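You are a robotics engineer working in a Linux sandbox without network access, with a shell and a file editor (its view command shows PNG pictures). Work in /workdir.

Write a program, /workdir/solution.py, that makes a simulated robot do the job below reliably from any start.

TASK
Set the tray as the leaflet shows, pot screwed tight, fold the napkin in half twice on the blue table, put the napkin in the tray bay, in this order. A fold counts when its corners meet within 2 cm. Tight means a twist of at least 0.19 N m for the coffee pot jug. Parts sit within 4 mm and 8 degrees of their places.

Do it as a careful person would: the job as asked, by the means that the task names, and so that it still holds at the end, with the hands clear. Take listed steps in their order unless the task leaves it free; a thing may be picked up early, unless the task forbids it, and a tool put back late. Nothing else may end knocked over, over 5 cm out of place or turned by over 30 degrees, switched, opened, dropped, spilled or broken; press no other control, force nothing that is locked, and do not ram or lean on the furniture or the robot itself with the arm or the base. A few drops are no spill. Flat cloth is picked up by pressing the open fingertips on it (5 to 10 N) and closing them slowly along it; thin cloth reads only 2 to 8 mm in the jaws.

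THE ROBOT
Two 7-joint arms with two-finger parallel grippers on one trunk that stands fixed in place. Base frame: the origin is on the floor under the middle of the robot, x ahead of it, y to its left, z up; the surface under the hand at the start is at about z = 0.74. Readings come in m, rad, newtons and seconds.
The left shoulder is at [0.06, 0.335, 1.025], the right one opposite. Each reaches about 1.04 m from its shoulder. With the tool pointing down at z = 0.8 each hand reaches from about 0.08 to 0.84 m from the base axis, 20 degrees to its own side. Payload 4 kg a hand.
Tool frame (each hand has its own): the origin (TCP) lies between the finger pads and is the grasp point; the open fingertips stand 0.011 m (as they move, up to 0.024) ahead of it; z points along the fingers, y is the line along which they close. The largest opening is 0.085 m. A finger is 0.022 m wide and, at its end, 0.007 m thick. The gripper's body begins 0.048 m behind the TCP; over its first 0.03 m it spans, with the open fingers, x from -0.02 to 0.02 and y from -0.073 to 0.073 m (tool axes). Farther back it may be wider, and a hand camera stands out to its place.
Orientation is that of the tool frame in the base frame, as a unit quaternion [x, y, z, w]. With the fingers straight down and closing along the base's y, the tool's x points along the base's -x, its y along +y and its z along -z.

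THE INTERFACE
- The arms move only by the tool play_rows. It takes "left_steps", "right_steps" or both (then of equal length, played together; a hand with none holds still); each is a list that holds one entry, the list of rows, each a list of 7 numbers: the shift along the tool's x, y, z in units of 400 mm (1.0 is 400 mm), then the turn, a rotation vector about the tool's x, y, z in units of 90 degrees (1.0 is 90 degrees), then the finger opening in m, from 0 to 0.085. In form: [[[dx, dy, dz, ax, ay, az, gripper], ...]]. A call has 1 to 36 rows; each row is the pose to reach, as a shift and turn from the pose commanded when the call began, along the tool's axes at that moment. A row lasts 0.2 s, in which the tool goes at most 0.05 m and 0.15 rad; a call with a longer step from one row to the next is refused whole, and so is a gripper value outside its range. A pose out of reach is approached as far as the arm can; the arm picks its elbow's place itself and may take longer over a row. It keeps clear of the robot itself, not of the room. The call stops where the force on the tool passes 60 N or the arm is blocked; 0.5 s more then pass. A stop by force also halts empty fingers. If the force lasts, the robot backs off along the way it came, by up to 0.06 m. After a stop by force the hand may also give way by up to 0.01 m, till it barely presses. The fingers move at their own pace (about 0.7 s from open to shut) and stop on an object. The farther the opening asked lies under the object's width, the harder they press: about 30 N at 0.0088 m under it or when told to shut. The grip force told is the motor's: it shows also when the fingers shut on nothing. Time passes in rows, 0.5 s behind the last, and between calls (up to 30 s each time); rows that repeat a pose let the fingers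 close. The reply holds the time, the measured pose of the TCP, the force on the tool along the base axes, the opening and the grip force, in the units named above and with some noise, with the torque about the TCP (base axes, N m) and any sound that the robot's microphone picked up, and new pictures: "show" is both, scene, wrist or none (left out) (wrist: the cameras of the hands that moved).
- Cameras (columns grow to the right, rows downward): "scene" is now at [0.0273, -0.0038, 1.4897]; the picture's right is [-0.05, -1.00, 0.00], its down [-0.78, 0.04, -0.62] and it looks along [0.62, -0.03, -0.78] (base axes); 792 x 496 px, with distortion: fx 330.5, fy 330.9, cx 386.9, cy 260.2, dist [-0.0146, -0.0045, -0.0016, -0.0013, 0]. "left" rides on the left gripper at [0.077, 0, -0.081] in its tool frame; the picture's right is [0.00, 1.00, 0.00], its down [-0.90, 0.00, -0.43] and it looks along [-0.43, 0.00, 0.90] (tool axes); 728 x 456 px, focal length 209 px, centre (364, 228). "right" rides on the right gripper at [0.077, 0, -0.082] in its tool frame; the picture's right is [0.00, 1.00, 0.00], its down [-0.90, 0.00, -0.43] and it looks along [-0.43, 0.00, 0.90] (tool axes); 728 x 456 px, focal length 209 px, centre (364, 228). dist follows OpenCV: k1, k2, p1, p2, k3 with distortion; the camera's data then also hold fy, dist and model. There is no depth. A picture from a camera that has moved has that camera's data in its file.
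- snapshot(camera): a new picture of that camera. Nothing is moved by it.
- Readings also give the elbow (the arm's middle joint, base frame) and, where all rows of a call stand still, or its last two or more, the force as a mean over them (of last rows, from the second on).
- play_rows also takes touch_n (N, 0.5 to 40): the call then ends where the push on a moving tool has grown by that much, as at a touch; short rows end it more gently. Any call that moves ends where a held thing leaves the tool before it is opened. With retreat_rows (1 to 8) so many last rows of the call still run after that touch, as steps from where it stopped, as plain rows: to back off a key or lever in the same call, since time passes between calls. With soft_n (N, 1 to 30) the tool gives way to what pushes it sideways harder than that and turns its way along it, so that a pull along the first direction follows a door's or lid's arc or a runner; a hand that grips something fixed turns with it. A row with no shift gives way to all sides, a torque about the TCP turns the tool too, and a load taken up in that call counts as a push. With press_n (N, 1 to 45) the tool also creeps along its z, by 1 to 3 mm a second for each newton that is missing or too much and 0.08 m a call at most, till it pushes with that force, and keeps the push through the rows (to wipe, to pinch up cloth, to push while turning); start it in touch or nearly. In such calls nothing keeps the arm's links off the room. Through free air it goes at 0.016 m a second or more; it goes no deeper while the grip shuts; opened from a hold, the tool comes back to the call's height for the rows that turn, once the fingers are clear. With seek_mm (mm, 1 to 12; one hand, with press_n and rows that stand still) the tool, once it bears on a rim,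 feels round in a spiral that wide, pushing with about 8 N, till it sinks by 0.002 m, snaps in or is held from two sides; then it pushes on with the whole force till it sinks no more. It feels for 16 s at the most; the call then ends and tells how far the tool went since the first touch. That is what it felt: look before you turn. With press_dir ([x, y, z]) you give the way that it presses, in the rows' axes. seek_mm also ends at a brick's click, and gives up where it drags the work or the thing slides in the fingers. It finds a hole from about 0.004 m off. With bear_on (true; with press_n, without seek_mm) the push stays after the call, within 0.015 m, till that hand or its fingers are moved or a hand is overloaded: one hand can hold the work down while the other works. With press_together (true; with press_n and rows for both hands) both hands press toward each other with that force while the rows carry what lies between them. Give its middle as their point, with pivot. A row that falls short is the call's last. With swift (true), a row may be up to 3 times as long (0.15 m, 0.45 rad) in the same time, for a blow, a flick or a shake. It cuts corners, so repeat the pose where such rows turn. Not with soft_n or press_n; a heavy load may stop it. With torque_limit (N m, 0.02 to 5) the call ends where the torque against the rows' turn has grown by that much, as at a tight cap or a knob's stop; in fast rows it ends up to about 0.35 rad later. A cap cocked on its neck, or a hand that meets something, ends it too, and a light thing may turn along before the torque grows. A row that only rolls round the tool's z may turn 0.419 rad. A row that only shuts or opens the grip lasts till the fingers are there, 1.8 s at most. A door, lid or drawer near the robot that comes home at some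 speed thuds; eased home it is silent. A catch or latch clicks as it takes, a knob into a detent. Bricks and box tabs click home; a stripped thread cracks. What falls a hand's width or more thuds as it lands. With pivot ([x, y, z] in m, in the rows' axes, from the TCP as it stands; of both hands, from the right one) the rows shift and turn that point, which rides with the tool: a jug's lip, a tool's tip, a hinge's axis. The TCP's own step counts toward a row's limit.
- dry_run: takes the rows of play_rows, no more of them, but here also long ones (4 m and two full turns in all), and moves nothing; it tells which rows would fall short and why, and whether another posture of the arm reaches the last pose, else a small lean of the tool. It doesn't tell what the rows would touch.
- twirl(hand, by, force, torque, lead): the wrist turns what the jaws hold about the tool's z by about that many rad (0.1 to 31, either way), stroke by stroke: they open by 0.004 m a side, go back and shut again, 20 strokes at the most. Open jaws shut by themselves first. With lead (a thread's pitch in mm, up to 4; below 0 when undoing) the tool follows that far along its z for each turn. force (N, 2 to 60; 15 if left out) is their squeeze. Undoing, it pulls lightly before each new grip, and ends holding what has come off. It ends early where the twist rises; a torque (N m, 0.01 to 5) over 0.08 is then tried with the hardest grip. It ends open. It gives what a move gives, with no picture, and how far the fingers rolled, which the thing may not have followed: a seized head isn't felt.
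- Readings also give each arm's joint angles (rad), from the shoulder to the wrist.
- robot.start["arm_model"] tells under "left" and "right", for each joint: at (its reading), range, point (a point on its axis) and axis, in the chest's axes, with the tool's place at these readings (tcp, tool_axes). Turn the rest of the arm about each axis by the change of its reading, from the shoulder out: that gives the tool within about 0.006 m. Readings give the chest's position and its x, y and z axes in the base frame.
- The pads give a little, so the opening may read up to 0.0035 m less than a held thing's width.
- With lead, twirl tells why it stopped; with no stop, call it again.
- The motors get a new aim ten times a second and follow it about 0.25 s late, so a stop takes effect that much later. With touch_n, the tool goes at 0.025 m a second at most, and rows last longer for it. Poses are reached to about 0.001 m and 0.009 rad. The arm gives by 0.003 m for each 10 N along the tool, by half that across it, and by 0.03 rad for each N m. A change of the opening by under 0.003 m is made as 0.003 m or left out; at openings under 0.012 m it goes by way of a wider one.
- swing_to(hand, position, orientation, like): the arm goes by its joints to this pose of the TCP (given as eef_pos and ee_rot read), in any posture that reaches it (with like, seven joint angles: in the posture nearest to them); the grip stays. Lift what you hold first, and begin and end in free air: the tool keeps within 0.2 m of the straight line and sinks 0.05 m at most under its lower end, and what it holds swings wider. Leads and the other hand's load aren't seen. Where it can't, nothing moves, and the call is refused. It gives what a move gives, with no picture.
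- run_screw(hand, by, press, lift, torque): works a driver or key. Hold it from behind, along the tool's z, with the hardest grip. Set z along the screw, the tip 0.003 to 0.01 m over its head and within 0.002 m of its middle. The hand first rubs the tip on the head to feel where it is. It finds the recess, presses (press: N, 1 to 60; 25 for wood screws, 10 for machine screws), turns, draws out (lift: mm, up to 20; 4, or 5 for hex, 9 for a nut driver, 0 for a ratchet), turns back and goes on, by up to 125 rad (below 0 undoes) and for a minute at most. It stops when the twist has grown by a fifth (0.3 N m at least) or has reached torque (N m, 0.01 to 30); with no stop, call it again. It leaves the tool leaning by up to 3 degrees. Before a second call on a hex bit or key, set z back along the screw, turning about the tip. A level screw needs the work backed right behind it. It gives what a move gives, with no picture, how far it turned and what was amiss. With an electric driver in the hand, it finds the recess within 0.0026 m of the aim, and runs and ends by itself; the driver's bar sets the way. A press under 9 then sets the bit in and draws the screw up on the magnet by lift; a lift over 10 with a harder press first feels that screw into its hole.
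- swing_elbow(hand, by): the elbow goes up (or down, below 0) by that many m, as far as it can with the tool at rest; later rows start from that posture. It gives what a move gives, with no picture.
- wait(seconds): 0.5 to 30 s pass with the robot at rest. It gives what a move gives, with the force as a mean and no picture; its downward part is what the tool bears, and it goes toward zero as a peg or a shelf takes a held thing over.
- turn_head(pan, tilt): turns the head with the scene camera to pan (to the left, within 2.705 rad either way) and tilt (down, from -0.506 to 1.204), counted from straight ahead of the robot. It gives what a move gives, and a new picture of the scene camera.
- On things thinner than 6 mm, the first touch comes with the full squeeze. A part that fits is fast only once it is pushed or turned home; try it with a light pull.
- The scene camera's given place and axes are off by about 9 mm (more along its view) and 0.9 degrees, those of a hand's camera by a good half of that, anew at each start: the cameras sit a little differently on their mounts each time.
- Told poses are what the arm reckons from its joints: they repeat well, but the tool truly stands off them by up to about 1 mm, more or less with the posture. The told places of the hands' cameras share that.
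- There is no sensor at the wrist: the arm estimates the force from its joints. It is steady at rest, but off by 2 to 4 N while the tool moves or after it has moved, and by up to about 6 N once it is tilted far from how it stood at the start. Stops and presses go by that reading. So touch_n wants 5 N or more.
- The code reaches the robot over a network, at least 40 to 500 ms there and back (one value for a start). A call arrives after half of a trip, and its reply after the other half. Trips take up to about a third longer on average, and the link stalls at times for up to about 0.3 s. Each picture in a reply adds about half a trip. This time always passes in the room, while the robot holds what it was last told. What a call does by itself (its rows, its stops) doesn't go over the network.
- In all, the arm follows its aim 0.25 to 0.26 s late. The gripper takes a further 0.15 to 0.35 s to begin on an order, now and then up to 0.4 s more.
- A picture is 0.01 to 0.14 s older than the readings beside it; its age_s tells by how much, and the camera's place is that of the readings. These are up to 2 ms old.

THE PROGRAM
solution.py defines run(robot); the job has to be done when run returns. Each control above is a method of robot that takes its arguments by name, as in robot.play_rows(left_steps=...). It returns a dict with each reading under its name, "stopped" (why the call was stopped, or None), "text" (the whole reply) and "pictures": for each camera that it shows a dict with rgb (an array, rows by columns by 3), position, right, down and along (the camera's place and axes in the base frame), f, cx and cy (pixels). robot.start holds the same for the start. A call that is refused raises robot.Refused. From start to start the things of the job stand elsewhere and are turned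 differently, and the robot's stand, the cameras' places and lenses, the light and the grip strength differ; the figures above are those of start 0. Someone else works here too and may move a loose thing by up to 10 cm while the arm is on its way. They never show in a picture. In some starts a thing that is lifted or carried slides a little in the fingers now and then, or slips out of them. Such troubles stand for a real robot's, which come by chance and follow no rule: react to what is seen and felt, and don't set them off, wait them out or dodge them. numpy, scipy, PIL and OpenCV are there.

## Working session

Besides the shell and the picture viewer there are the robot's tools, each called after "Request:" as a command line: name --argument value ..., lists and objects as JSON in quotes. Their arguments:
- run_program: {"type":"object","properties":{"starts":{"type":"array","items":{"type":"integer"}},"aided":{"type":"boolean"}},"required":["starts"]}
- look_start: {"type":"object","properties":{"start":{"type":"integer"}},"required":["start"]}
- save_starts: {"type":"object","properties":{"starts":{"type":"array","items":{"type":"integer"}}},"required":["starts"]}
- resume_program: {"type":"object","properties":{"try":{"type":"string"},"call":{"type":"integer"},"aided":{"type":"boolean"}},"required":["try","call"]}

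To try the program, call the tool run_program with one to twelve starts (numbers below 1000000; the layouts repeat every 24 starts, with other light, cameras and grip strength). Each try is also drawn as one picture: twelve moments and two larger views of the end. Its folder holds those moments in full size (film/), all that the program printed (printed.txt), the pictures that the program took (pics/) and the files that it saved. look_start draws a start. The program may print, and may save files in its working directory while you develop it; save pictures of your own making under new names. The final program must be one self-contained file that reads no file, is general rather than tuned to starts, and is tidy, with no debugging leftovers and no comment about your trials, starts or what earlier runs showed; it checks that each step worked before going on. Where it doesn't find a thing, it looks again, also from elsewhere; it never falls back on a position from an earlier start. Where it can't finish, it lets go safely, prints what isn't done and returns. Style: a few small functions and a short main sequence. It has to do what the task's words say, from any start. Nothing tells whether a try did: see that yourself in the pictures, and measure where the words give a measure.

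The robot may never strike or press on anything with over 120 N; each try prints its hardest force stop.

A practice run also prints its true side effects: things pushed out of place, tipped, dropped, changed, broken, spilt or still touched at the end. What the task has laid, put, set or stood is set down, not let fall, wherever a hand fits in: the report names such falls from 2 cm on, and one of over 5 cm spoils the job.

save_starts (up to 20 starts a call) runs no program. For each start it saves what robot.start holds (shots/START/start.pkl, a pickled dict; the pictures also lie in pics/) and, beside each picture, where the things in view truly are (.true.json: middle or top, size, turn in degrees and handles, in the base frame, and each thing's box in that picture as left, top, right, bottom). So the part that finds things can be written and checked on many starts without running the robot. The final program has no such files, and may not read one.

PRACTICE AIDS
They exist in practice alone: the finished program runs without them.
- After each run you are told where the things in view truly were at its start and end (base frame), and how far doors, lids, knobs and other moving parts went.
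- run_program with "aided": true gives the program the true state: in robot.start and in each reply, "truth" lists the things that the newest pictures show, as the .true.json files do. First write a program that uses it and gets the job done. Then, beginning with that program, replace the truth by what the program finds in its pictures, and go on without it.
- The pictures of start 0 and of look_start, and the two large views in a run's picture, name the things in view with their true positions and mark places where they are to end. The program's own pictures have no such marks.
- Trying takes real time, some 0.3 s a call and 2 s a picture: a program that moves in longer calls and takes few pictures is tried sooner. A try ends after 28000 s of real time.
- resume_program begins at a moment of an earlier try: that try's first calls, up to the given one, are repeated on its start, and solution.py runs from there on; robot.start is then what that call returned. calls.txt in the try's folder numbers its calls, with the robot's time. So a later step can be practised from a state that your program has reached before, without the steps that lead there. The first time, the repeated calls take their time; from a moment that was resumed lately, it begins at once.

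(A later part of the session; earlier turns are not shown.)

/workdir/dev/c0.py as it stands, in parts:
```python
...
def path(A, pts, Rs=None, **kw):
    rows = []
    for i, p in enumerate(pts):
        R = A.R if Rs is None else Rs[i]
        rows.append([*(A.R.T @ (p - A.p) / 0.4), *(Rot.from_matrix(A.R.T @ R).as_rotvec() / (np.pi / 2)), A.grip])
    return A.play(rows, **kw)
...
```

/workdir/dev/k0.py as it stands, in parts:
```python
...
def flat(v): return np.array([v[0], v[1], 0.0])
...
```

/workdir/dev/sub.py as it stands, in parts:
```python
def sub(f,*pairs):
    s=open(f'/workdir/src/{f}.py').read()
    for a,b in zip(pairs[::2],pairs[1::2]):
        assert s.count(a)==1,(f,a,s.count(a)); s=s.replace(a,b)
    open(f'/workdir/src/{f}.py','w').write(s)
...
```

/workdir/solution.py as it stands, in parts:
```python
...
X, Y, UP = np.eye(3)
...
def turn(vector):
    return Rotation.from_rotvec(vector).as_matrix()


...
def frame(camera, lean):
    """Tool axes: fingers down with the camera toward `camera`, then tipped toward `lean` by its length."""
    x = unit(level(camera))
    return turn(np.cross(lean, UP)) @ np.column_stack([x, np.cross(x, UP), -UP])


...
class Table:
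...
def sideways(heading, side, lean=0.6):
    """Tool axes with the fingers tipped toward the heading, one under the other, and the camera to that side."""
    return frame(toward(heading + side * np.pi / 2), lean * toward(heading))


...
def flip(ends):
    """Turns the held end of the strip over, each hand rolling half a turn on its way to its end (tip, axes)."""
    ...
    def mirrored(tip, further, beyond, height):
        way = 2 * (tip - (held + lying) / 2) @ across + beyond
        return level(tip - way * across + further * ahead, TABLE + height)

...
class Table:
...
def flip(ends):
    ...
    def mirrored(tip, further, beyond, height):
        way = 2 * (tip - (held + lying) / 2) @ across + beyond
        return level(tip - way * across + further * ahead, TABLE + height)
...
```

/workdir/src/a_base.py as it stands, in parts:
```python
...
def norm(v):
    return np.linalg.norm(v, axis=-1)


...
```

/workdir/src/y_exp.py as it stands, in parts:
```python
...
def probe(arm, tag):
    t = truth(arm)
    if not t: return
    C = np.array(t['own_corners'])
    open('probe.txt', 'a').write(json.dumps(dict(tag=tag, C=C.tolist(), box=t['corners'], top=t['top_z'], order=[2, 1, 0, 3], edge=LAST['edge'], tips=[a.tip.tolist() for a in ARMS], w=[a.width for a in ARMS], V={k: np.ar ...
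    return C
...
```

```bash
cd /workdir; cat > dev/t15.py <<'EOF'
import sys, json, glob, numpy as np
def S(C,d=3): return np.linalg.norm(C[:,None,:d]-C[None,:,:d],axis=-1).max()
def load(r):
    out=[]
    for d in sorted(glob.glob(f'runs/{r}_*')):
        try: P=[json.loads(l) for l in open(d+'/probe.txt')]
        except Exception: continue
        q=[p for p in P if p['tag']=='pat']
        if len(q)<2: continue
        out.append((d,np.array(q[0]['C'])*1000,np.array(q[-1]['C'])*1000,q[0].get('V',{}),q[0].get('edge')))
    return out
for grp in sys.argv[1:]:
    D=[x for r in grp.split(',') for x in load(r)]
    if not D: print(grp,'none'); continue
    print('==',grp,len(D))
    for k,name in ((1,'table'),(2,'bay')):
        A=np.array([x[k] for x in D]); 
        s3=np.array([S(c) for c in A]); s2=np.array([S(c,2) for c in A])
        B=A-A[:,1:3].mean(1,keepdims=True)
        print(name,'3D mean %.1f >20: %d >18: %d | 2D mean %.1f >20: %d'%(s3.mean(),(s3>20).sum(),(s3>18).sum(),s2.mean(),(s2>20).sum()),' mean',np.round(B.mean(0)[[0,3,1]],0).tolist(),'sd',np.round(B.std(0)[[0,3,1]],0).tolist())
        best=[]
        for dx in range(-8,9,2):
            for dy in range(-8,9,2):
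                E=B.copy(); E[:,[0,3],:2]+=[dx,dy]; s=np.array([S(c) for c in E]); best.append((round(float((1/(1+np.exp(-(s-20)/1.5))).mean()),3),dx,dy))
        print('    soft fail now',[b[0] for b in best if b[1:]==(0,0)],'best',sorted(best)[:3])
EOF
python dev/t15.py 064 065,066 067 069 075 076 077 078 079 080 081 080,081 077,080,081
```

```text
== 064 8
table 3D mean 16.8 >20: 1 >18: 2 | 2D mean 15.8 >20: 1  mean [[-2.0, -2.0, 3.0], [5.0, -4.0, 7.0], [-2.0, 2.0, 2.0]] sd [[5.0, 9.0, 4.0], [6.0, 6.0, 3.0], [1.0, 0.0, 1.0]]
    soft fail now [0.205] best [(0.169, 0, 4), (0.184, 0, 2), (0.184, 0, 6)]
bay 3D mean 16.0 >20: 1 >18: 2 | 2D mean 15.5 >20: 1  mean [[-4.0, -4.0, 1.0], [1.0, -3.0, 4.0], [-3.0, -1.0, 0.0]] sd [[6.0, 7.0, 1.0], [6.0, 6.0, 2.0], [1.0, 1.0, 0.0]]
    soft fail now [0.162] best [(0.127, 2, 4), (0.132, 2, 2), (0.134, 2, 6)]
065,066 none
067 none
== 069 12
table 3D mean 18.5 >20: 4 >18: 6 | 2D mean 16.5 >20: 3  mean [[-1.0, -1.0, 3.0], [8.0, -3.0, 10.0], [-2.0, 2.0, 2.0]] sd [[5.0, 12.0, 3.0], [3.0, 7.0, 4.0], [1.0, 1.0, 1.0]]
    soft fail now [0.36] best [(0.307, -4, 2), (0.311, -4, 0), (0.313, -6, 0)]
bay 3D mean 17.6 >20: 3 >18: 4 | 2D mean 17.0 >20: 3  mean [[-5.0, -5.0, 2.0], [3.0, -3.0, 6.0], [-3.0, -1.0, 0.0]] sd [[4.0, 12.0, 2.0], [5.0, 7.0, 3.0], [1.0, 1.0, 0.0]]
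    soft fail now [0.311] best [(0.296, 2, -2), (0.298, 2, 0), (0.301, -2, 6)]
075 none
== 076 12
table 3D mean 23.1 >20: 9 >18: 10 | 2D mean 21.1 >20: 8  mean [[-3.0, 18.0, 5.0], [7.0, 13.0, 9.0], [-2.0, 1.0, 2.0]] sd [[3.0, 5.0, 2.0], [3.0, 5.0, 2.0], [1.0, 1.0, 0.0]]
    soft fail now [0.746] best [(0.232, 2, -8), (0.257, 0, -8), (0.263, 4, -8)]
bay 3D mean 19.8 >20: 6 >18: 8 | 2D mean 19.2 >20: 5  mean [[-8.0, 14.0, 1.0], [2.0, 11.0, 5.0], [-3.0, -2.0, 0.0]] sd [[4.0, 7.0, 2.0], [4.0, 6.0, 2.0], [1.0, 1.0, 1.0]]
    soft fail now [0.505] best [(0.143, 4, -8), (0.147, 2, -8), (0.171, 6, -8)]
== 077 12
table 3D mean 16.8 >20: 1 >18: 4 | 2D mean 12.9 >20: 0  mean [[-1.0, 0.0, 4.0], [7.0, 1.0, 10.0], [-2.0, 2.0, 2.0]] sd [[5.0, 7.0, 3.0], [3.0, 4.0, 4.0], [2.0, 2.0, 1.0]]
    soft fail now [0.196] best [(0.144, -4, 0), (0.146, -4, -2), (0.153, -6, -2)]
bay 3D mean 16.7 >20: 3 >18: 3 | 2D mean 16.1 >20: 3  mean [[-2.0, -6.0, 1.0], [3.0, 0.0, 6.0], [-4.0, -1.0, 1.0]] sd [[7.0, 10.0, 1.0], [5.0, 7.0, 2.0], [1.0, 2.0, 1.0]]
    soft fail now [0.236] best [(0.213, 0, 2), (0.213, 0, 4), (0.214, 2, 2)]
== 078 12
table 3D mean 17.8 >20: 4 >18: 6 | 2D mean 15.3 >20: 1  mean [[-2.0, 1.0, 3.0], [5.0, 6.0, 9.0], [-2.0, 2.0, 1.0]] sd [[6.0, 9.0, 3.0], [3.0, 7.0, 2.0], [1.0, 1.0, 1.0]]
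    soft fail now [0.285] best [(0.203, -2, -8), (0.207, -4, -8), (0.207, -2, -6)]
bay 3D mean 17.6 >20: 3 >18: 6 | 2D mean 17.3 >20: 2  mean [[-6.0, -3.0, 1.0], [0.0, 7.0, 5.0], [-4.0, -1.0, 0.0]] sd [[6.0, 8.0, 1.0], [5.0, 8.0, 2.0], [1.0, 1.0, 0.0]]
    soft fail now [0.292] best [(0.29, 2, -6), (0.291, 2, -2), (0.291, 2, 0)]
== 079 7
table 3D mean 16.0 >20: 0 >18: 1 | 2D mean 12.2 >20: 0  mean [[-1.0, 2.0, 4.0], [5.0, 4.0, 9.0], [-2.0, 2.0, 2.0]] sd [[3.0, 8.0, 4.0], [3.0, 3.0, 3.0], [1.0, 1.0, 1.0]]
    soft fail now [0.1] best [(0.053, -4, -4), (0.055, -2, -4), (0.062, -4, -6)]
bay 3D mean 14.8 >20: 0 >18: 1 | 2D mean 14.5 >20: 0  mean [[-4.0, -2.0, 1.0], [2.0, 5.0, 4.0], [-3.0, -1.0, 0.0]] sd [[5.0, 8.0, 2.0], [4.0, 4.0, 1.0], [1.0, 1.0, 0.0]]
    soft fail now [0.076] best [(0.074, 2, 0), (0.076, 0, -2), (0.076, 0, 0)]
== 080 12
table 3D mean 16.3 >20: 1 >18: 2 | 2D mean 14.1 >20: 1  mean [[-1.0, 3.0, 4.0], [8.0, 2.0, 9.0], [-2.0, 2.0, 2.0]] sd [[4.0, 6.0, 2.0], [4.0, 5.0, 2.0], [1.0, 1.0, 1.0]]
    soft fail now [0.14] best [(0.107, -4, -2), (0.109, -2, -2), (0.116, -2, 0)]
bay 3D mean 15.8 >20: 1 >18: 3 | 2D mean 15.3 >20: 1  mean [[-4.0, 2.0, 1.0], [4.0, 0.0, 4.0], [-3.0, -1.0, 0.0]] sd [[4.0, 7.0, 1.0], [6.0, 5.0, 1.0], [1.0, 1.0, 0.0]]
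    soft fail now [0.144] best [(0.139, 0, 2), (0.144, 0, 0), (0.147, 2, 2)]
== 081 12
table 3D mean 18.0 >20: 4 >18: 7 | 2D mean 15.0 >20: 2  mean [[-2.0, 6.0, 5.0], [8.0, 1.0, 10.0], [-2.0, 2.0, 2.0]] sd [[4.0, 6.0, 4.0], [5.0, 3.0, 3.0], [1.0, 1.0, 1.0]]
    soft fail now [0.353] best [(0.244, -4, -6), (0.247, -4, -8), (0.252, -2, -6)]
bay 3D mean 15.7 >20: 2 >18: 2 | 2D mean 15.1 >20: 2  mean [[-6.0, 3.0, 1.0], [4.0, 1.0, 5.0], [-3.0, -1.0, 0.0]] sd [[4.0, 7.0, 1.0], [5.0, 4.0, 2.0], [1.0, 1.0, 0.0]]
    soft fail now [0.177] best [(0.151, 2, -4), (0.155, 2, -2), (0.164, 2, -6)]
== 080,081 24
table 3D mean 17.1 >20: 5 >18: 9 | 2D mean 14.5 >20: 3  mean [[-1.0, 4.0, 4.0], [8.0, 2.0, 9.0], [-2.0, 2.0, 2.0]] sd [[4.0, 6.0, 3.0], [5.0, 5.0, 3.0], [1.0, 1.0, 1.0]]
    soft fail now [0.246] best [(0.195, -4, -4), (0.195, -2, -4), (0.196, -4, -6)]
bay 3D mean 15.7 >20: 3 >18: 5 | 2D mean 15.2 >20: 3  mean [[-5.0, 3.0, 1.0], [4.0, 1.0, 5.0], [-3.0, -1.0, 0.0]] sd [[4.0, 7.0, 1.0], [5.0, 5.0, 2.0], [1.0, 1.0, 0.0]]
    soft fail now [0.16] best [(0.16, 0, 0), (0.161, 0, -4), (0.161, 0, -2)]
== 077,080,081 36
table 3D mean 17.0 >20: 6 >18: 13 | 2D mean 14.0 >20: 3  mean [[-1.0, 3.0, 4.0], [8.0, 2.0, 10.0], [-2.0, 2.0, 2.0]] sd [[4.0, 7.0, 3.0], [4.0, 4.0, 3.0], [1.0, 1.0, 1.0]]
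    soft fail now [0.23] best [(0.187, -4, -2), (0.188, -4, -4), (0.19, -2, -2)]
bay 3D mean 16.1 >20: 6 >18: 8 | 2D mean 15.5 >20: 6  mean [[-4.0, -0.0, 1.0], [4.0, 1.0, 5.0], [-3.0, -1.0, 0.0]] sd [[6.0, 9.0, 1.0], [5.0, 6.0, 2.0], [1.0, 1.0, 1.0]]
    soft fail now [0.186] best [(0.179, 0, 2), (0.181, 2, 2), (0.185, 2, 0)]
```

```bash
cd /workdir; cat > dev/t16.py <<'EOF'
import sys, json, glob, numpy as np
np.set_printoptions(linewidth=200, suppress=True)
D={}
for r in sys.argv[1:]:
    for d in sorted(glob.glob(f'runs/{r}_*')):
        try: P=[json.loads(l) for l in open(d+'/probe.txt')]
        except Exception: continue
        tags=[p['tag'] for p in P]
        if tags.count('pat')<2: continue
        k=tags.index('scoop0')
        for i,p in enumerate(P[k:]):
            C=np.array(p['C'])*1000
            D.setdefault((i,p['tag']),[]).append(np.r_[C[0]-C[3],C[1]-C[2],C[[0,3]].mean(0)-C[1:3].mean(0),C[1:3,0].mean()-p['edge']*1000])
for k,v in sorted(D.items()):
    v=np.array(v); print(k,len(v),'c0-c3',v.mean(0)[:3].round(1),v.std(0)[:3].round(1),'c1-c2',v.mean(0)[3:6].round(1),v.std(0)[3:6].round(1),'t-b',v.mean(0)[6:9].round(1),v.std(0)[6:9].round(1),'over',v.mean(0)[9].round(1))
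EOF
python dev/t16.py 079 080 081
```

```text
(0, 'scoop0') 31 c0-c3 [-5.8  6.5  1.8] [2.2 1.5 1.4] c1-c2 [-4.3  5.5  4.5] [1.6 1.6 1.2] t-b [  3.5 302.3   3.5] [2.2 0.4 1.8] over -19.2
(1, 'scoop') 31 c0-c3 [-5.5  5.2  7.8] [1.4 2.7 2.2] c1-c2 [-4.3  5.4  4.5] [1.5 1.6 1.4] t-b [  8.6 290.9  34.9] [1.7 2.2 2.3] over -19.2
(2, 'flip') 31 c0-c3 [-5.3  0.5  6.8] [1.6 3.3 2.6] c1-c2 [-3.1  4.   4.3] [1.8 1.7 1.4] t-b [15.7 13.6 38.5] [4.3 5.3 3.8] over -22.9
(3, 'let_go') 31 c0-c3 [-9.2 -1.  -4.1] [3.8 5.7 4.9] c1-c2 [-3.4  3.9  3.6] [1.7 1.7 1.3] t-b [ 5.1  2.2 14.6] [4.1 3.7 6.8] over -22.5
(4, 'pat') 31 c0-c3 [-8.8  1.8 -4.8] [4.5 8.  3.1] c1-c2 [-3.4  4.   3.7] [1.6 1.7 1.4] t-b [3.1 3.1 6.8] [3.3 4.1 2.6] over -22.7
(5, 'scoop') 31 c0-c3 [-6.8  4.4  0.9] [4.8 7.5 3.3] c1-c2 [-5.8 -0.2  7.6] [1.7 1.6 1. ] t-b [ 0.2 -2.9  5.1] [3.6 3.5 2.2] over -12.0
(6, 'let_go') 31 c0-c3 [-8.9 -0.1 -3.4] [4.1 9.5 1.7] c1-c2 [-6.4 -2.8  0.3] [2.1 1.9 0.5] t-b [-0.5  1.5  2.7] [4.3 4.4 1.2] over 191.4
(7, 'pat') 31 c0-c3 [-8.9 -0.1 -3.5] [4.1 9.4 1.5] c1-c2 [-6.4 -2.6  0.3] [2.3 1.8 0.5] t-b [-0.6  1.5  2.8] [4.3 4.4 1.1] over 191.5
```

```bash
cd /workdir; for d in runs/060_*; do head -1 $d/log.txt | cut -c1-300; grep -h "strip" $d/log.txt | cut -c1-140; done; ls runs/060_start*/ | head -12; grep -n "skew\|lean1\|V\[" runs/060_start*/solution.py 2>/dev/null | head -20
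```

```text
0 {'lean1': 0.15, 'skew': 0, 'cuts': [12, 25, 28, 31, 34], 'exit': 'back', 'w': 0.012, 'L': [0.003, 0.007, 0.016], 'R': [0.006, 0.005, 0.014]}
97 strip top-low R[8 7 1] L[-1 4 19] over[-41 -49 24 25] z[1 2 -22 -3] seen-mean R[-14 -4] L[-1 1] sides[125 300 71 306]
0 {'lean1': 0.45, 'skew': 0, 'cuts': [], 'exit': 'back', 'w': 0.012, 'L': [0.003, 0.007, 0.016], 'R': [0.006, 0.005, 0.014]}
94 strip top-low R[-5 12 0] L[-5 13 4] over[5 10 16 21] z[1 1 -7 -3] seen-mean R[-3 -6] L[-2 3] sides[145 312 142 301]
0 {'lean1': 0.15, 'skew': 0, 'cuts': [12, 25, 28, 31, 34], 'exit': 'back', 'w': 0.02, 'L': [0.003, 0.007, 0.016], 'R': [0.006, 0.005, 0.014]}
93 strip top-low R[-6 6 4] L[-5 8 3] over[16 22 15 20] z[-7 -3 -5 -2] seen-mean R[1 -5] L[1 1] sides[148 308 152 299]
0 {'lean1': 0.45, 'skew': 0.06, 'cuts': [12, 25, 28, 31, 34], 'exit': 'back', 'w': 0.012, 'L': [0.003, 0.007, 0.016], 'R': [0.006, 0.005, 0.014]}
95 strip top-low R[-2 5 7] L[-4 6 4] over[20 22 15 19] z[-9 -2 -4 0] seen-mean R[3 -1] L[2 2] sides[136 306 150 300]
0 {'lean1': 0.15, 'skew': 0, 'cuts': [], 'exit': 'back', 'w': 0.012, 'L': [0.003, 0.007, 0.016], 'R': [0.006, 0.005, 0.014]}
109 strip top-low R[-3 5 5] L[-6 6 1] over[18 21 9 15] z[-9 -4 0 1] seen-mean R[2 -2] L[1 2] sides[146 307 151 300]
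0 {'lean1': 0.45, 'skew': 0.06, 'cuts': [], 'exit': 'back', 'w': 0.012, 'L': [0.003, 0.007, 0.016], 'R': [0.006, 0.005, 0.014]}
95 strip top-low R[-3 6 3] L[-6 8 2] over[18 21 13 19] z[-13 -10 -6 -4] seen-mean R[1 -2] L[-1 3] sides[144 307 148 301]
0 {'lean1': 0.45, 'skew': 0, 'cuts': [], 'exit': 'back', 'w': 0.012, 'L': [0.003, 0.007, 0.016], 'R': [0.006, 0.005, 0.014]}
89 strip top-low R[-4 4 4] L[-12 6 1] over[16 20 5 17] z[-7 -3 0 1] seen-mean R[-1 -3] L[-4 1] sides[145 306 151 299]
0 {'lean1': 0.15, 'skew': 0.06, 'cuts': [12, 25, 28, 31, 34], 'exit': 'back', 'w': 0.02, 'L': [0.003, 0.007, 0.016], 'R': [0.006, 0.005, 0.014]}
88 strip top-low R[-3 5 6] L[-6 6 3] over[17 20 13 19] z[-10 -4 -6 -3] seen-mean R[-1 -1] L[-3 0] sides[135 304 153 300]
runs/060_start1202/:
calls.txt
film
film.png
log.txt
pics
printed.txt
probe.txt
rec.json
solution.py

runs/060_start1203/:
runs/060_start1202/solution.py:1371:    square = turn(V['lean1'] * Y) @ turn((np.pi / 2 - bearing(span)) * UP)
runs/060_start1202/solution.py:1372:    way = unit(X + V['skew'] * Y)
runs/060_start1202/solution.py:1389:    for a, b in zip([0] + V['cuts'], V['cuts'] + [36]):
runs/060_start1202/solution.py:1407:    flip({left: (mirrored(left.tip, *V['L']), frame(across, -0.25 * ahead)),
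runs/060_start1202/solution.py:1408:          right: (mirrored(right.tip, *V['R']), sideways(heading, 1))})
runs/060_start1202/solution.py:1409:    if V['exit'] == 'side':
runs/060_start1202/solution.py:1414:        w = V['w']; start = right.tip + (w - 0.012) / 2 * right.R[:, 1] * np.sign(right.R[2, 1])
runs/060_start1202/solution.py:1429:    V.update(lean1=pick(0.15, 0.45), skew=pick(0, 0.06), cuts=pick([], [12, 25, 28, 31, 34]), exit='back', w=pick(0.012, 0.02), L=[0.003, 0.007, 0.016], R=[0.006, 0.005, 0.014])
runs/060_start1203/solution.py:1371:    square = turn(V['lean1'] * Y) @ turn((np.pi / 2 - bearing(span)) * UP)
runs/060_start1203/solution.py:1372:    way = unit(X + V['skew'] * Y)
runs/060_start1203/solution.py:1389:    for a, b in zip([0] + V['cuts'], V['cuts'] + [36]):
runs/060_start1203/solution.py:1407:    flip({left: (mirrored(left.tip, *V['L']), frame(across, -0.25 * ahead)),
runs/060_start1203/solution.py:1408:          right: (mirrored(right.tip, *V['R']), sideways(heading, 1))})
runs/060_start1203/solution.py:1409:    if V['exit'] == 'side':
runs/060_start1203/solution.py:1414:        w = V['w']; start = right.tip + (w - 0.012) / 2 * right.R[:, 1] * np.sign(right.R[2, 1])
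runs/060_start1203/solution.py:1429:    V.update(lean1=pick(0.15, 0.45), skew=pick(0, 0.06), cuts=pick([], [12, 25, 28, 31, 34]), exit='back', w=pick(0.012, 0.02), L=[0.003, 0.007, 0.016], R=[0.006, 0.005, 0.014])
runs/060_start1205/solution.py:1371:    square = turn(V['lean1'] * Y) @ turn((np.pi / 2 - bearing(span)) * UP)
runs/060_start1205/solution.py:1372:    way = unit(X + V['skew'] * Y)
runs/060_start1205/solution.py:1389:    for a, b in zip([0] + V['cuts'], V['cuts'] + [36]):
runs/060_start1205/solution.py:1407:    flip({left: (mirrored(left.tip, *V['L']), frame(across, -0.25 * ahead)),
```

```bash
cd /workdir; cp -r src src_old5; cat > /tmp/port.py <<'EOF'
import sys; sys.path.insert(0,'dev')
from sub import sub
sub('g_napkin',
"""    marks = [0, 3, 12, 25, 28, 34, 36]
    roll, gone = np.interp(rows, [0, 25], [0, np.pi]), np.interp(rows, marks, [0, 0.07, 0.24, 0.45, 0.62, 0.96, 1])
    rise = np.interp(rows, marks, [0, 0.04, 0.075, 0.095, 0.095, 0.02, 0])
""",
"""    marks, roll = [0, 3, 12, 25, 28, 33, 35, 36], np.interp(rows, [0, 25], [0, np.pi])
    gone = np.interp(rows, marks, [0, 0.07, 0.24, 0.45, 0.62, 0.944, 0.98, 1])
    rise = np.interp(rows, marks, [0, 0.04, 0.073, 0.087, 0.087, 0.018, 0.009, 0])
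""",
"""    slant = np.interp(table.edge, [0.37, 0.455], [0.25, 0.03])
""",
"""    # The straighter it comes in, the farther it must roll at the end to lay the corners flat.
    slant, extra = (np.interp(table.edge, [0.37, 0.455], span) for span in ([0.25, 0.03], [0.02, 0.39]))
""",
"""    flip({left: (mirrored(left.tip, 0.001, 0.005, 0.016), frame(across, -0.25 * ahead)),
          right: (mirrored(right.tip, 0.005, -0.001, 0.014), sideways(heading, 1))})
""",
"""    rolled = turn(extra * (0.83 * ahead - 0.44 * UP)) @ sideways(heading, 1)
    flip({left: (mirrored(left.tip, 0.001, 0.004, 0.016), frame(across, -0.25 * ahead)),
          right: (mirrored(right.tip, 0.004, -0.002, 0.015), rolled)})
""")
EOF
cat dev/sub.py; python /tmp/port.py && ./release.sh && cp solution.py release_082.py && diff release_070.py solution.py; wc -l solution.py; python -c "import solution"; cat release.sh
```

```text
def sub(f,*pairs):
    s=open(f'/workdir/src/{f}.py').read()
    for a,b in zip(pairs[::2],pairs[1::2]):
        assert s.count(a)==1,(f,a,s.count(a)); s=s.replace(a,b)
    open(f'/workdir/src/{f}.py','w').write(s)
def swap(f,start,end,new):
    s=open(f'/workdir/src/{f}.py').read(); a=s.index(start); b=s.index(end,a+1) if end else len(s)
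    open(f'/workdir/src/{f}.py','w').write(s[:a]+new+s[b:])
1287 solution.py
1287 solution.py
#!/bin/bash
cd /workdir; cat src/{a_base,b_kinds,c_plan,d_view,e_table,f_tray,g_napkin,h_main}.py | grep -v '^ *log(' | sed -E 's/; check\(.*$//' > solution.py
python -c "import solution"; grep -n 'LAST\|log(\|check(' solution.py | grep -v 'np.log'; awk 'length > 120 {print FILENAME": "FNR": "length}' solution.py; wc -l solution.py; python -m pyflakes solution.py 2>/dev/null
```

```bash
cd /workdir; cp solution.py release_082.py; diff release_070.py solution.py; cat src/h_main.py
```

```text
1144,1146c1144,1146
<     marks = [0, 3, 12, 25, 28, 34, 36]
<     roll, gone = np.interp(rows, [0, 25], [0, np.pi]), np.interp(rows, marks, [0, 0.07, 0.24, 0.45, 0.62, 0.96, 1])
<     rise = np.interp(rows, marks, [0, 0.04, 0.075, 0.095, 0.095, 0.02, 0])
---
>     marks, roll = [0, 3, 12, 25, 28, 33, 35, 36], np.interp(rows, [0, 25], [0, np.pi])
>     gone = np.interp(rows, marks, [0, 0.07, 0.24, 0.45, 0.62, 0.944, 0.98, 1])
>     rise = np.interp(rows, marks, [0, 0.04, 0.073, 0.087, 0.087, 0.018, 0.009, 0])
1210c1210,1211
<     slant = np.interp(table.edge, [0.37, 0.455], [0.25, 0.03])
---
>     # The straighter it comes in, the farther it must roll at the end to lay the corners flat.
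>     slant, extra = (np.interp(table.edge, [0.37, 0.455], span) for span in ([0.25, 0.03], [0.02, 0.39]))
1220,1221c1221,1223
<     flip({left: (mirrored(left.tip, 0.001, 0.005, 0.016), frame(across, -0.25 * ahead)),
<           right: (mirrored(right.tip, 0.005, -0.001, 0.014), sideways(heading, 1))})
---
>     rolled = turn(extra * (0.83 * ahead - 0.44 * UP)) @ sideways(heading, 1)
>     flip({left: (mirrored(left.tip, 0.001, 0.004, 0.016), frame(across, -0.25 * ahead)),
>           right: (mirrored(right.tip, 0.004, -0.002, 0.015), rolled)})
# ---------------------------------------------------------------- the job

def give_up(arm):
    """Sets down what the hand holds, lets go and draws back."""
    if arm.holds and arm.width > 0.001:
        arm.go(level(arm.p, min(arm.p[2], TABLE + 0.025)), touch_n=6)
    release(arm, OPEN)


def run(robot):
    left, right = Arm(robot, "left"), Arm(robot, "right")
    to_do = ["set the tray", "fold the napkin twice", "put the napkin in the bay"]
    try:
        table = Table(left, right)
        set_pot(right, table)
        set_china(right, table)
        to_do.pop(0)
        fold_napkin(left, right, table)
        to_do.pop(0)
        put_in_bay(right, table)
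    except (Failed, robot.Refused) as trouble:
        give_up(left)
        give_up(right)
        print(f"Stopped: {trouble}. Not done: {', '.join(to_do)}.")
```

Request:
run_program --starts '[2063,2064,2067,2069,2074,2077,2082,2083]'

```text
start 2063: the program ran to its end; ended at 619 s after 278 calls; force stops 0; side effects: none; picture: runs/082_start2063/film.png
truly, at the start (base frame, m): coffee pot boiler middle [0.787, 0.037, 0.772], turned 13.0 degrees; coffee funnel middle [0.441, -0.157, 0.765], turned 110.0 degrees; filter gasket middle [0.502, -0.226, 0.762], turned -83.0 degrees; coffee pot lid middle [0.68, 0.029, 0.757], turned -69.0 degrees; demitasse middle [0.494, -0.367, 0.762], turned -76.0 degrees; demitasse middle [0.526, -0.503, 0.762], turned 73.0 degrees; blue sugar bowl middle [0.477, 0.077, 0.758], turned -73.0 degrees; sugar bowl lid middle [0.566, 0.023, 0.755], turned 42.0 degrees; coffee pot jug middle [0.47, -0.036, 0.775], turned 83.0 degrees; napkin middle [0.635, 0.305, 0.74], its own corners [[0.463, 0.445, 0.741], [0.495, 0.144, 0.741], [0.797, 0.171, 0.741], [0.765, 0.471, 0.742]], 100% lying open; blue table top [0.765, 0.0, 0.74], turned -90.0 degrees; tray bay top [0.67, -0.332, 0.745], turned -90.0 degrees; funnel rest middle [0.498, -0.191, 0.759], turned -83.0 degrees; coffee tray middle [0.67, -0.25, 0.75], turned -90.0 degrees; coffee tray leaflet middle [0.945, -0.312, 0.873], turned -92.0 degrees
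truly, at the end (base frame, m): coffee pot boiler middle [0.723, -0.111, 0.778], turned -58.0 degrees; coffee pot lid middle [0.723, -0.112, 0.884], turned -81.0 degrees; demitasse middle [0.533, -0.154, 0.764], turned -115.0 degrees; demitasse middle [0.526, -0.503, 0.762], turned 73.0 degrees; blue sugar bowl middle [0.736, -0.187, 0.764], turned -39.0 degrees; sugar bowl lid middle [0.737, -0.187, 0.79], turned 61.0 degrees; coffee pot jug middle [0.733, -0.111, 0.838], turned 3.0 degrees; napkin middle [0.635, 0.305, 0.74], its own corners [[0.463, 0.445, 0.741], [0.495, 0.144, 0.741], [0.797, 0.171, 0.741], [0.765, 0.471, 0.742]], 100% lying open; blue table top [0.765, 0.0, 0.74], turned -90.0 degrees; tray bay top [0.67, -0.332, 0.745], turned -90.0 degrees; funnel rest middle [0.495, -0.196, 0.759], turned -82.0 degrees; coffee tray middle [0.671, -0.25, 0.75], turned -90.0 degrees; coffee tray leaflet middle [0.945, -0.312, 0.873], turned -92.0 degrees
Stopped: the cup could not be gripped. Not done: set the tray, fold the napkin twice, put the napkin in the bay.

start 2064: the program ran to its end; ended at 614 s after 327 calls; force stops 0; side effects: none; picture: runs/082_start2064/film.png
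truly, at the start (base frame, m): coffee pot boiler middle [0.812, 0.027, 0.772], turned -70.0 degrees; coffee funnel middle [0.53, -0.155, 0.779], turned -90.0 degrees; filter gasket middle [0.53, -0.225, 0.762], turned -90.0 degrees; coffee pot lid middle [0.706, 0.012, 0.757], turned -91.0 degrees; demitasse middle [0.522, -0.329, 0.762], turned 122.0 degrees; demitasse middle [0.596, -0.519, 0.762], turned -87.0 degrees; blue sugar bowl middle [0.537, 0.089, 0.758], turned -120.0 degrees; sugar bowl lid middle [0.626, 0.066, 0.755], turned -86.0 degrees; coffee pot jug middle [0.532, -0.05, 0.775], turned 90.0 degrees; napkin middle [0.713, 0.273, 0.74], its own corners [[0.57, 0.443, 0.741], [0.545, 0.141, 0.741], [0.847, 0.11, 0.741], [0.872, 0.411, 0.742]], 100% lying open; blue table top [0.815, 0.0, 0.74], turned -90.0 degrees; tray bay top [0.72, -0.332, 0.745], turned -90.0 degrees; funnel rest middle [0.53, -0.19, 0.759], turned -90.0 degrees; coffee tray middle [0.72, -0.25, 0.75], turned -90.0 degrees
truly, at the end (base frame, m): coffee pot boiler middle [0.773, -0.111, 0.778], turned 118.0 degrees; coffee pot lid middle [0.773, -0.111, 0.884], turned 150.0 degrees; demitasse middle [0.66, -0.1, 0.768], turned 142.0 degrees; demitasse middle [0.659, -0.181, 0.768], turned -37.0 degrees; blue sugar bowl middle [0.787, -0.187, 0.764], turned -91.0 degrees; sugar bowl lid middle [0.788, -0.188, 0.79], turned -66.0 degrees; coffee pot jug middle [0.772, -0.121, 0.838], turned -91.0 degrees; napkin middle [0.712, -0.349, 0.754], its own corners [[0.639, -0.413, 0.748], [0.642, -0.415, 0.747], [0.647, -0.413, 0.747], [0.649, -0.42, 0.75]], 24% lying open; blue table top [0.815, 0.0, 0.74], turned -90.0 degrees; tray bay top [0.72, -0.332, 0.745], turned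 -90.0 degrees; coffee tray middle [0.72, -0.25, 0.75], turned -90.0 degrees; funnel rest middle [0.53, -0.19, 0.759], turned -90.0 degrees; coffee tray leaflet middle [1.025, -0.111, 0.873], turned -99.0 degrees

start 2067: the program ran to its end; ended at 638 s after 315 calls; force stops 0; side effects: none; picture: runs/082_start2067/film.png
truly, at the start (base frame, m): coffee pot boiler middle [0.829, -0.126, 0.772], turned -115.0 degrees; coffee funnel middle [0.52, -0.388, 0.779], turned -96.0 degrees; filter gasket middle [0.512, -0.458, 0.762], turned -96.0 degrees; coffee pot lid middle [0.722, -0.093, 0.757], turned -93.0 degrees; demitasse middle [0.642, -0.683, 0.762], turned 11.0 degrees; demitasse middle [0.537, -0.553, 0.762], turned 161.0 degrees; blue sugar bowl middle [0.548, -0.074, 0.758], turned -85.0 degrees; sugar bowl lid middle [0.624, -0.128, 0.755], turned -107.0 degrees; coffee pot jug middle [0.529, -0.2, 0.775], turned 96.0 degrees; napkin middle [0.678, 0.186, 0.74], its own corners [[0.57, 0.38, 0.741], [0.487, 0.089, 0.741], [0.778, 0.0, 0.741], [0.86, 0.291, 0.742]], 100% lying open; blue table top [0.815, -0.15, 0.74], turned -90.0 degrees; tray bay top [0.72, -0.482, 0.745], turned -90.0 degrees; funnel rest middle [0.516, -0.423, 0.759], turned -96.0 degrees; coffee tray middle [0.72, -0.4, 0.75], turned -90.0 degrees
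truly, at the end (base frame, m): coffee pot boiler middle [0.773, -0.262, 0.778], turned 90.0 degrees; coffee pot lid middle [0.773, -0.262, 0.884], turned 159.0 degrees; demitasse middle [0.659, -0.333, 0.768], turned 40.0 degrees; demitasse middle [0.66, -0.251, 0.768], turned -170.0 degrees; blue sugar bowl middle [0.787, -0.337, 0.764], turned -75.0 degrees; sugar bowl lid middle [0.787, -0.336, 0.79], turned -66.0 degrees; coffee pot jug middle [0.773, -0.272, 0.838], turned -89.0 degrees; napkin middle [0.72, -0.484, 0.754], its own corners [[0.643, -0.566, 0.749], [0.643, -0.544, 0.747], [0.653, -0.54, 0.747], [0.641, -0.546, 0.75]], 25% lying open; blue table top [0.815, -0.15, 0.74], turned -90.0 degrees; tray bay top [0.72, -0.482, 0.745], turned -90.0 degrees; coffee tray middle [0.72, -0.4, 0.75], turned -90.0 degrees; funnel rest middle [0.516, -0.423, 0.759], turned -96.0 degrees; coffee tray leaflet middle [0.999, -0.43, 0.873], turned -102.0 degrees

start 2069: the program ran to its end; ended at 665 s after 301 calls; force stops 0; side effects: none; picture: runs/082_start2069/film.png
truly, at the start (base frame, m): coffee pot boiler middle [0.7, -0.075, 0.772], turned -90.0 degrees; coffee funnel middle [0.425, -0.244, 0.779], turned -86.0 degrees; filter gasket middle [0.43, -0.314, 0.762], turned -86.0 degrees; coffee pot lid middle [0.603, -0.097, 0.757], turned -91.0 degrees; demitasse middle [0.455, -0.478, 0.762], turned -108.0 degrees; demitasse middle [0.472, -0.63, 0.762], turned 56.0 degrees; blue sugar bowl middle [0.847, -0.047, 0.758], turned 162.0 degrees; sugar bowl lid middle [0.548, -0.012, 0.755], turned -84.0 degrees; coffee pot jug middle [0.41, -0.106, 0.775], turned 100.0 degrees; napkin middle [0.571, 0.205, 0.74], its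 own corners [[0.374, 0.306, 0.741], [0.467, 0.019, 0.741], [0.758, 0.107, 0.741], [0.664, 0.394, 0.742]], 100% lying open; tray bay top [0.62, -0.432, 0.745], turned -90.0 degrees; funnel rest middle [0.427, -0.279, 0.759], turned -86.0 degrees; coffee tray middle [0.62, -0.35, 0.75], turned -90.0 degrees
truly, at the end (base frame, m): coffee pot boiler middle [0.674, -0.212, 0.778], turned 110.0 degrees; coffee pot lid middle [0.673, -0.213, 0.884], turned 128.0 degrees; demitasse middle [0.559, -0.202, 0.768], turned -67.0 degrees; demitasse middle [0.558, -0.282, 0.768], turned 126.0 degrees; blue sugar bowl middle [0.687, -0.287, 0.764], turned -147.0 degrees; sugar bowl lid middle [0.687, -0.287, 0.79], turned -54.0 degrees; coffee pot jug middle [0.674, -0.222, 0.838], turned -90.0 degrees; napkin middle [0.616, -0.441, 0.752], its own corners [[0.547, -0.52, 0.75], [0.547, -0.517, 0.747], [0.553, -0.515, 0.747], [0.551, -0.507, 0.753]], 25% lying open; blue table top [0.715, -0.1, 0.74], turned -90.0 degrees; tray bay top [0.62, -0.432, 0.745], turned -90.0 degrees; coffee tray middle [0.621, -0.35, 0.75], turned -90.0 degrees; funnel rest middle [0.427, -0.279, 0.759], turned -86.0 degrees; coffee tray leaflet middle [0.889, -0.34, 0.873], turned -96.0 degrees

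start 2074: the program ran to its end; ended at 640 s after 310 calls; force stops 0; side effects: none; picture: runs/082_start2074/film.png
truly, at the start (base frame, m): coffee pot boiler middle [0.891, -0.11, 0.772], turned -92.0 degrees; coffee funnel middle [0.482, -0.268, 0.779], turned -85.0 degrees; filter gasket middle [0.488, -0.338, 0.762], turned -85.0 degrees; coffee pot lid middle [0.698, -0.054, 0.757], turned -78.0 degrees; demitasse middle [0.488, -0.432, 0.762], turned -109.0 degrees; demitasse middle [0.472, -0.583, 0.762], turned 137.0 degrees; blue sugar bowl middle [0.481, -0.033, 0.758], turned -105.0 degrees; sugar bowl lid middle [0.615, -0.082, 0.755], turned -90.0 degrees; coffee pot jug middle [0.473, -0.139, 0.775], turned -22.0 degrees; napkin middle [0.696, 0.169, 0.74], its own corners [[0.542, 0.329, 0.741], [0.537, 0.027, 0.741], [0.84, 0.015, 0.741], [0.846, 0.317, 0.742]], 100% lying open; blue table top [0.765, -0.1, 0.74], turned -90.0 degrees; tray bay top [0.67, -0.432, 0.745], turned -90.0 degrees; funnel rest middle [0.485, -0.303, 0.759], turned -85.0 degrees; coffee tray middle [0.67, -0.35, 0.75], turned -90.0 degrees; coffee tray leaflet middle [0.912, -0.403, 0.873], turned -88.0 degrees
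truly, at the end (base frame, m): coffee pot boiler middle [0.723, -0.213, 0.778], turned -128.0 degrees; coffee pot lid middle [0.723, -0.213, 0.884], turned 175.0 degrees; demitasse middle [0.609, -0.201, 0.768], turned -90.0 degrees; demitasse middle [0.609, -0.282, 0.768], turned 167.0 degrees; blue sugar bowl middle [0.737, -0.287, 0.764], turned -72.0 degrees; sugar bowl lid middle [0.737, -0.287, 0.79], turned -51.0 degrees; coffee pot jug middle [0.723, -0.223, 0.838], turned -90.0 degrees; napkin middle [0.663, -0.441, 0.753], its own corners [[0.584, -0.515, 0.747], [0.587, -0.503, 0.748], [0.594, -0.503, 0.747], [0.582, -0.495, 0.753]], 25% lying open; blue table top [0.765, -0.1, 0.74], turned -90.0 degrees; tray bay top [0.67, -0.432, 0.745], turned -90.0 degrees; coffee tray middle [0.67, -0.35, 0.75], turned -90.0 degrees; funnel rest middle [0.485, -0.303, 0.759], turned -85.0 degrees; coffee tray leaflet middle [0.912, -0.403, 0.873], turned -88.0 degrees

start 2077: the program ran to its end; ended at 635 s after 321 calls; force stops 0; side effects: none; picture: runs/082_start2077/film.png
truly, at the start (base frame, m): coffee pot boiler middle [0.866, 0.108, 0.772], turned -4.0 degrees; coffee funnel middle [0.534, -0.102, 0.779], turned -82.0 degrees; filter gasket middle [0.544, -0.171, 0.762], turned -82.0 degrees; coffee pot lid middle [0.736, 0.083, 0.757], turned 8.0 degrees; demitasse middle [0.548, -0.308, 0.762], turned -48.0 degrees; demitasse middle [0.496, -0.398, 0.762], turned 75.0 degrees; blue sugar bowl middle [0.546, 0.134, 0.758], turned -94.0 degrees; sugar bowl lid middle [0.653, 0.122, 0.755], turned -79.0 degrees; coffee pot jug middle [0.55, 0.006, 0.775], turned 91.0 degrees; napkin middle [0.732, 0.372, 0.74], its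 own corners [[0.537, 0.477, 0.741], [0.625, 0.188, 0.741], [0.917, 0.271, 0.741], [0.829, 0.56, 0.742]], 100% lying open; blue table top [0.815, 0.05, 0.74], turned -90.0 degrees; tray bay top [0.72, -0.282, 0.745], turned -90.0 degrees; funnel rest middle [0.539, -0.136, 0.759], turned -82.0 degrees; coffee tray middle [0.72, -0.2, 0.75], turned -90.0 degrees
truly, at the end (base frame, m): coffee pot boiler middle [0.772, -0.062, 0.778], turned -163.0 degrees; coffee pot lid middle [0.771, -0.062, 0.884], turned -93.0 degrees; demitasse middle [0.66, -0.051, 0.768], turned -18.0 degrees; demitasse middle [0.659, -0.131, 0.768], turned 115.0 degrees; blue sugar bowl middle [0.786, -0.137, 0.764], turned -64.0 degrees; sugar bowl lid middle [0.787, -0.138, 0.79], turned -59.0 degrees; coffee pot jug middle [0.772, -0.072, 0.838], turned -88.0 degrees; napkin middle [0.71, -0.296, 0.752], its own corners [[0.644, -0.362, 0.749], [0.636, -0.364, 0.747], [0.645, -0.361, 0.747], [0.651, -0.368, 0.752]], 25% lying open; blue table top [0.815, 0.05, 0.74], turned -90.0 degrees; tray bay top [0.72, -0.282, 0.745], turned -90.0 degrees; coffee tray middle [0.72, -0.2, 0.75], turned -90.0 degrees; funnel rest middle [0.539, -0.136, 0.759], turned -82.0 degrees; coffee tray leaflet middle [1.028, -0.25, 0.873], turned -95.0 degrees

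start 2082: the program ran to its end; ended at 641 s after 301 calls; force stops 0; side effects: none; picture: runs/082_start2082/film.png
truly, at the start (base frame, m): coffee pot boiler middle [0.805, -0.078, 0.772], turned -114.0 degrees; coffee funnel middle [0.531, -0.25, 0.779], turned -102.0 degrees; filter gasket middle [0.517, -0.319, 0.762], turned -102.0 degrees; coffee pot lid middle [0.7, -0.08, 0.757], turned -90.0 degrees; demitasse middle [0.554, -0.439, 0.762], turned 45.0 degrees; demitasse middle [0.651, -0.593, 0.762], turned 28.0 degrees; blue sugar bowl middle [0.525, -0.021, 0.758], turned -159.0 degrees; sugar bowl lid middle [0.624, -0.097, 0.755], turned -89.0 degrees; coffee pot jug middle [0.518, -0.13, 0.775], turned -11.0 degrees; napkin middle [0.686, 0.198, 0.74], its own corners [[0.523, 0.349, 0.741], [0.535, 0.047, 0.741], [0.839, 0.053, 0.741], [0.827, 0.355, 0.742]], 100% lying open; blue table top [0.815, -0.1, 0.74], turned -90.0 degrees; tray bay top [0.72, -0.432, 0.745], turned -90.0 degrees; funnel rest middle [0.524, -0.284, 0.759], turned -102.0 degrees; coffee tray middle [0.72, -0.35, 0.75], turned -90.0 degrees
truly, at the end (base frame, m): coffee pot boiler middle [0.773, -0.212, 0.778], turned 174.0 degrees; coffee pot lid middle [0.773, -0.211, 0.884], turned 168.0 degrees; demitasse middle [0.659, -0.202, 0.768], turned 65.0 degrees; demitasse middle [0.658, -0.281, 0.768], turned 48.0 degrees; blue sugar bowl middle [0.786, -0.286, 0.764], turned -120.0 degrees; sugar bowl lid middle [0.787, -0.286, 0.79], turned -45.0 degrees; coffee pot jug middle [0.774, -0.222, 0.838], turned -86.0 degrees; napkin middle [0.714, -0.442, 0.753], its own corners [[0.641, -0.501, 0.748], [0.651, -0.516, 0.748], [0.658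, -0.513, 0.747], [0.657, -0.512, 0.75]], 25% lying open; blue table top [0.815, -0.1, 0.74], turned -90.0 degrees; tray bay top [0.72, -0.432, 0.745], turned -90.0 degrees; coffee tray middle [0.72, -0.35, 0.75], turned -90.0 degrees; funnel rest middle [0.524, -0.284, 0.759], turned -102.0 degrees; coffee tray leaflet middle [1.01, -0.255, 0.873], turned -89.0 degrees

start 2083: the program ran to its end; ended at 656 s after 281 calls; force stops 0; side effects: none; picture: runs/082_start2083/film.png
truly, at the start (base frame, m): coffee pot boiler middle [0.836, -0.073, 0.772], turned -102.0 degrees; coffee funnel middle [0.496, -0.315, 0.779], turned -97.0 degrees; filter gasket middle [0.487, -0.384, 0.762], turned -97.0 degrees; coffee pot lid middle [0.714, -0.078, 0.757], turned -68.0 degrees; demitasse middle [0.477, -0.476, 0.762], turned 150.0 degrees; demitasse middle [0.617, -0.626, 0.762], turned 51.0 degrees; blue sugar bowl middle [0.471, -0.034, 0.758], turned -80.0 degrees; sugar bowl lid middle [0.579, -0.07, 0.755], turned -172.0 degrees; coffee pot jug middle [0.487, -0.141, 0.775], turned 89.0 degrees; napkin middle [0.606, 0.219, 0.74], its own corners [[0.447, 0.374, 0.741], [0.452, 0.072, 0.741], [0.755, 0.07, 0.741], [0.751, 0.372, 0.742]], 100% lying open; blue table top [0.765, -0.1, 0.74], turned -90.0 degrees; tray bay top [0.67, -0.432, 0.745], turned -90.0 degrees; funnel rest middle [0.491, -0.35, 0.759], turned -97.0 degrees; coffee tray middle [0.67, -0.35, 0.75], turned -90.0 degrees
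truly, at the end (base frame, m): coffee pot boiler middle [0.724, -0.211, 0.778], turned 95.0 degrees; coffee pot lid middle [0.723, -0.211, 0.884], turned -173.0 degrees; demitasse middle [0.61, -0.202, 0.768], turned 180.0 degrees; demitasse middle [0.609, -0.281, 0.768], turned 110.0 degrees; blue sugar bowl middle [0.737, -0.286, 0.764], turned -50.0 degrees; sugar bowl lid middle [0.738, -0.285, 0.79], turned -141.0 degrees; coffee pot jug middle [0.723, -0.221, 0.838], turned -92.0 degrees; napkin middle [0.662, -0.444, 0.753], its own corners [[0.596, -0.524, 0.749], [0.595, -0.517, 0.747], [0.6, -0.515, 0.747], [0.601, -0.516, 0.754]], 25% lying open; blue table top [0.765, -0.1, 0.74], turned -90.0 degrees; tray bay top [0.67, -0.432, 0.745], turned -90.0 degrees; coffee tray middle [0.671, -0.35, 0.75], turned -90.0 degrees; funnel rest middle [0.491, -0.35, 0.759], turned -97.0 degrees
```

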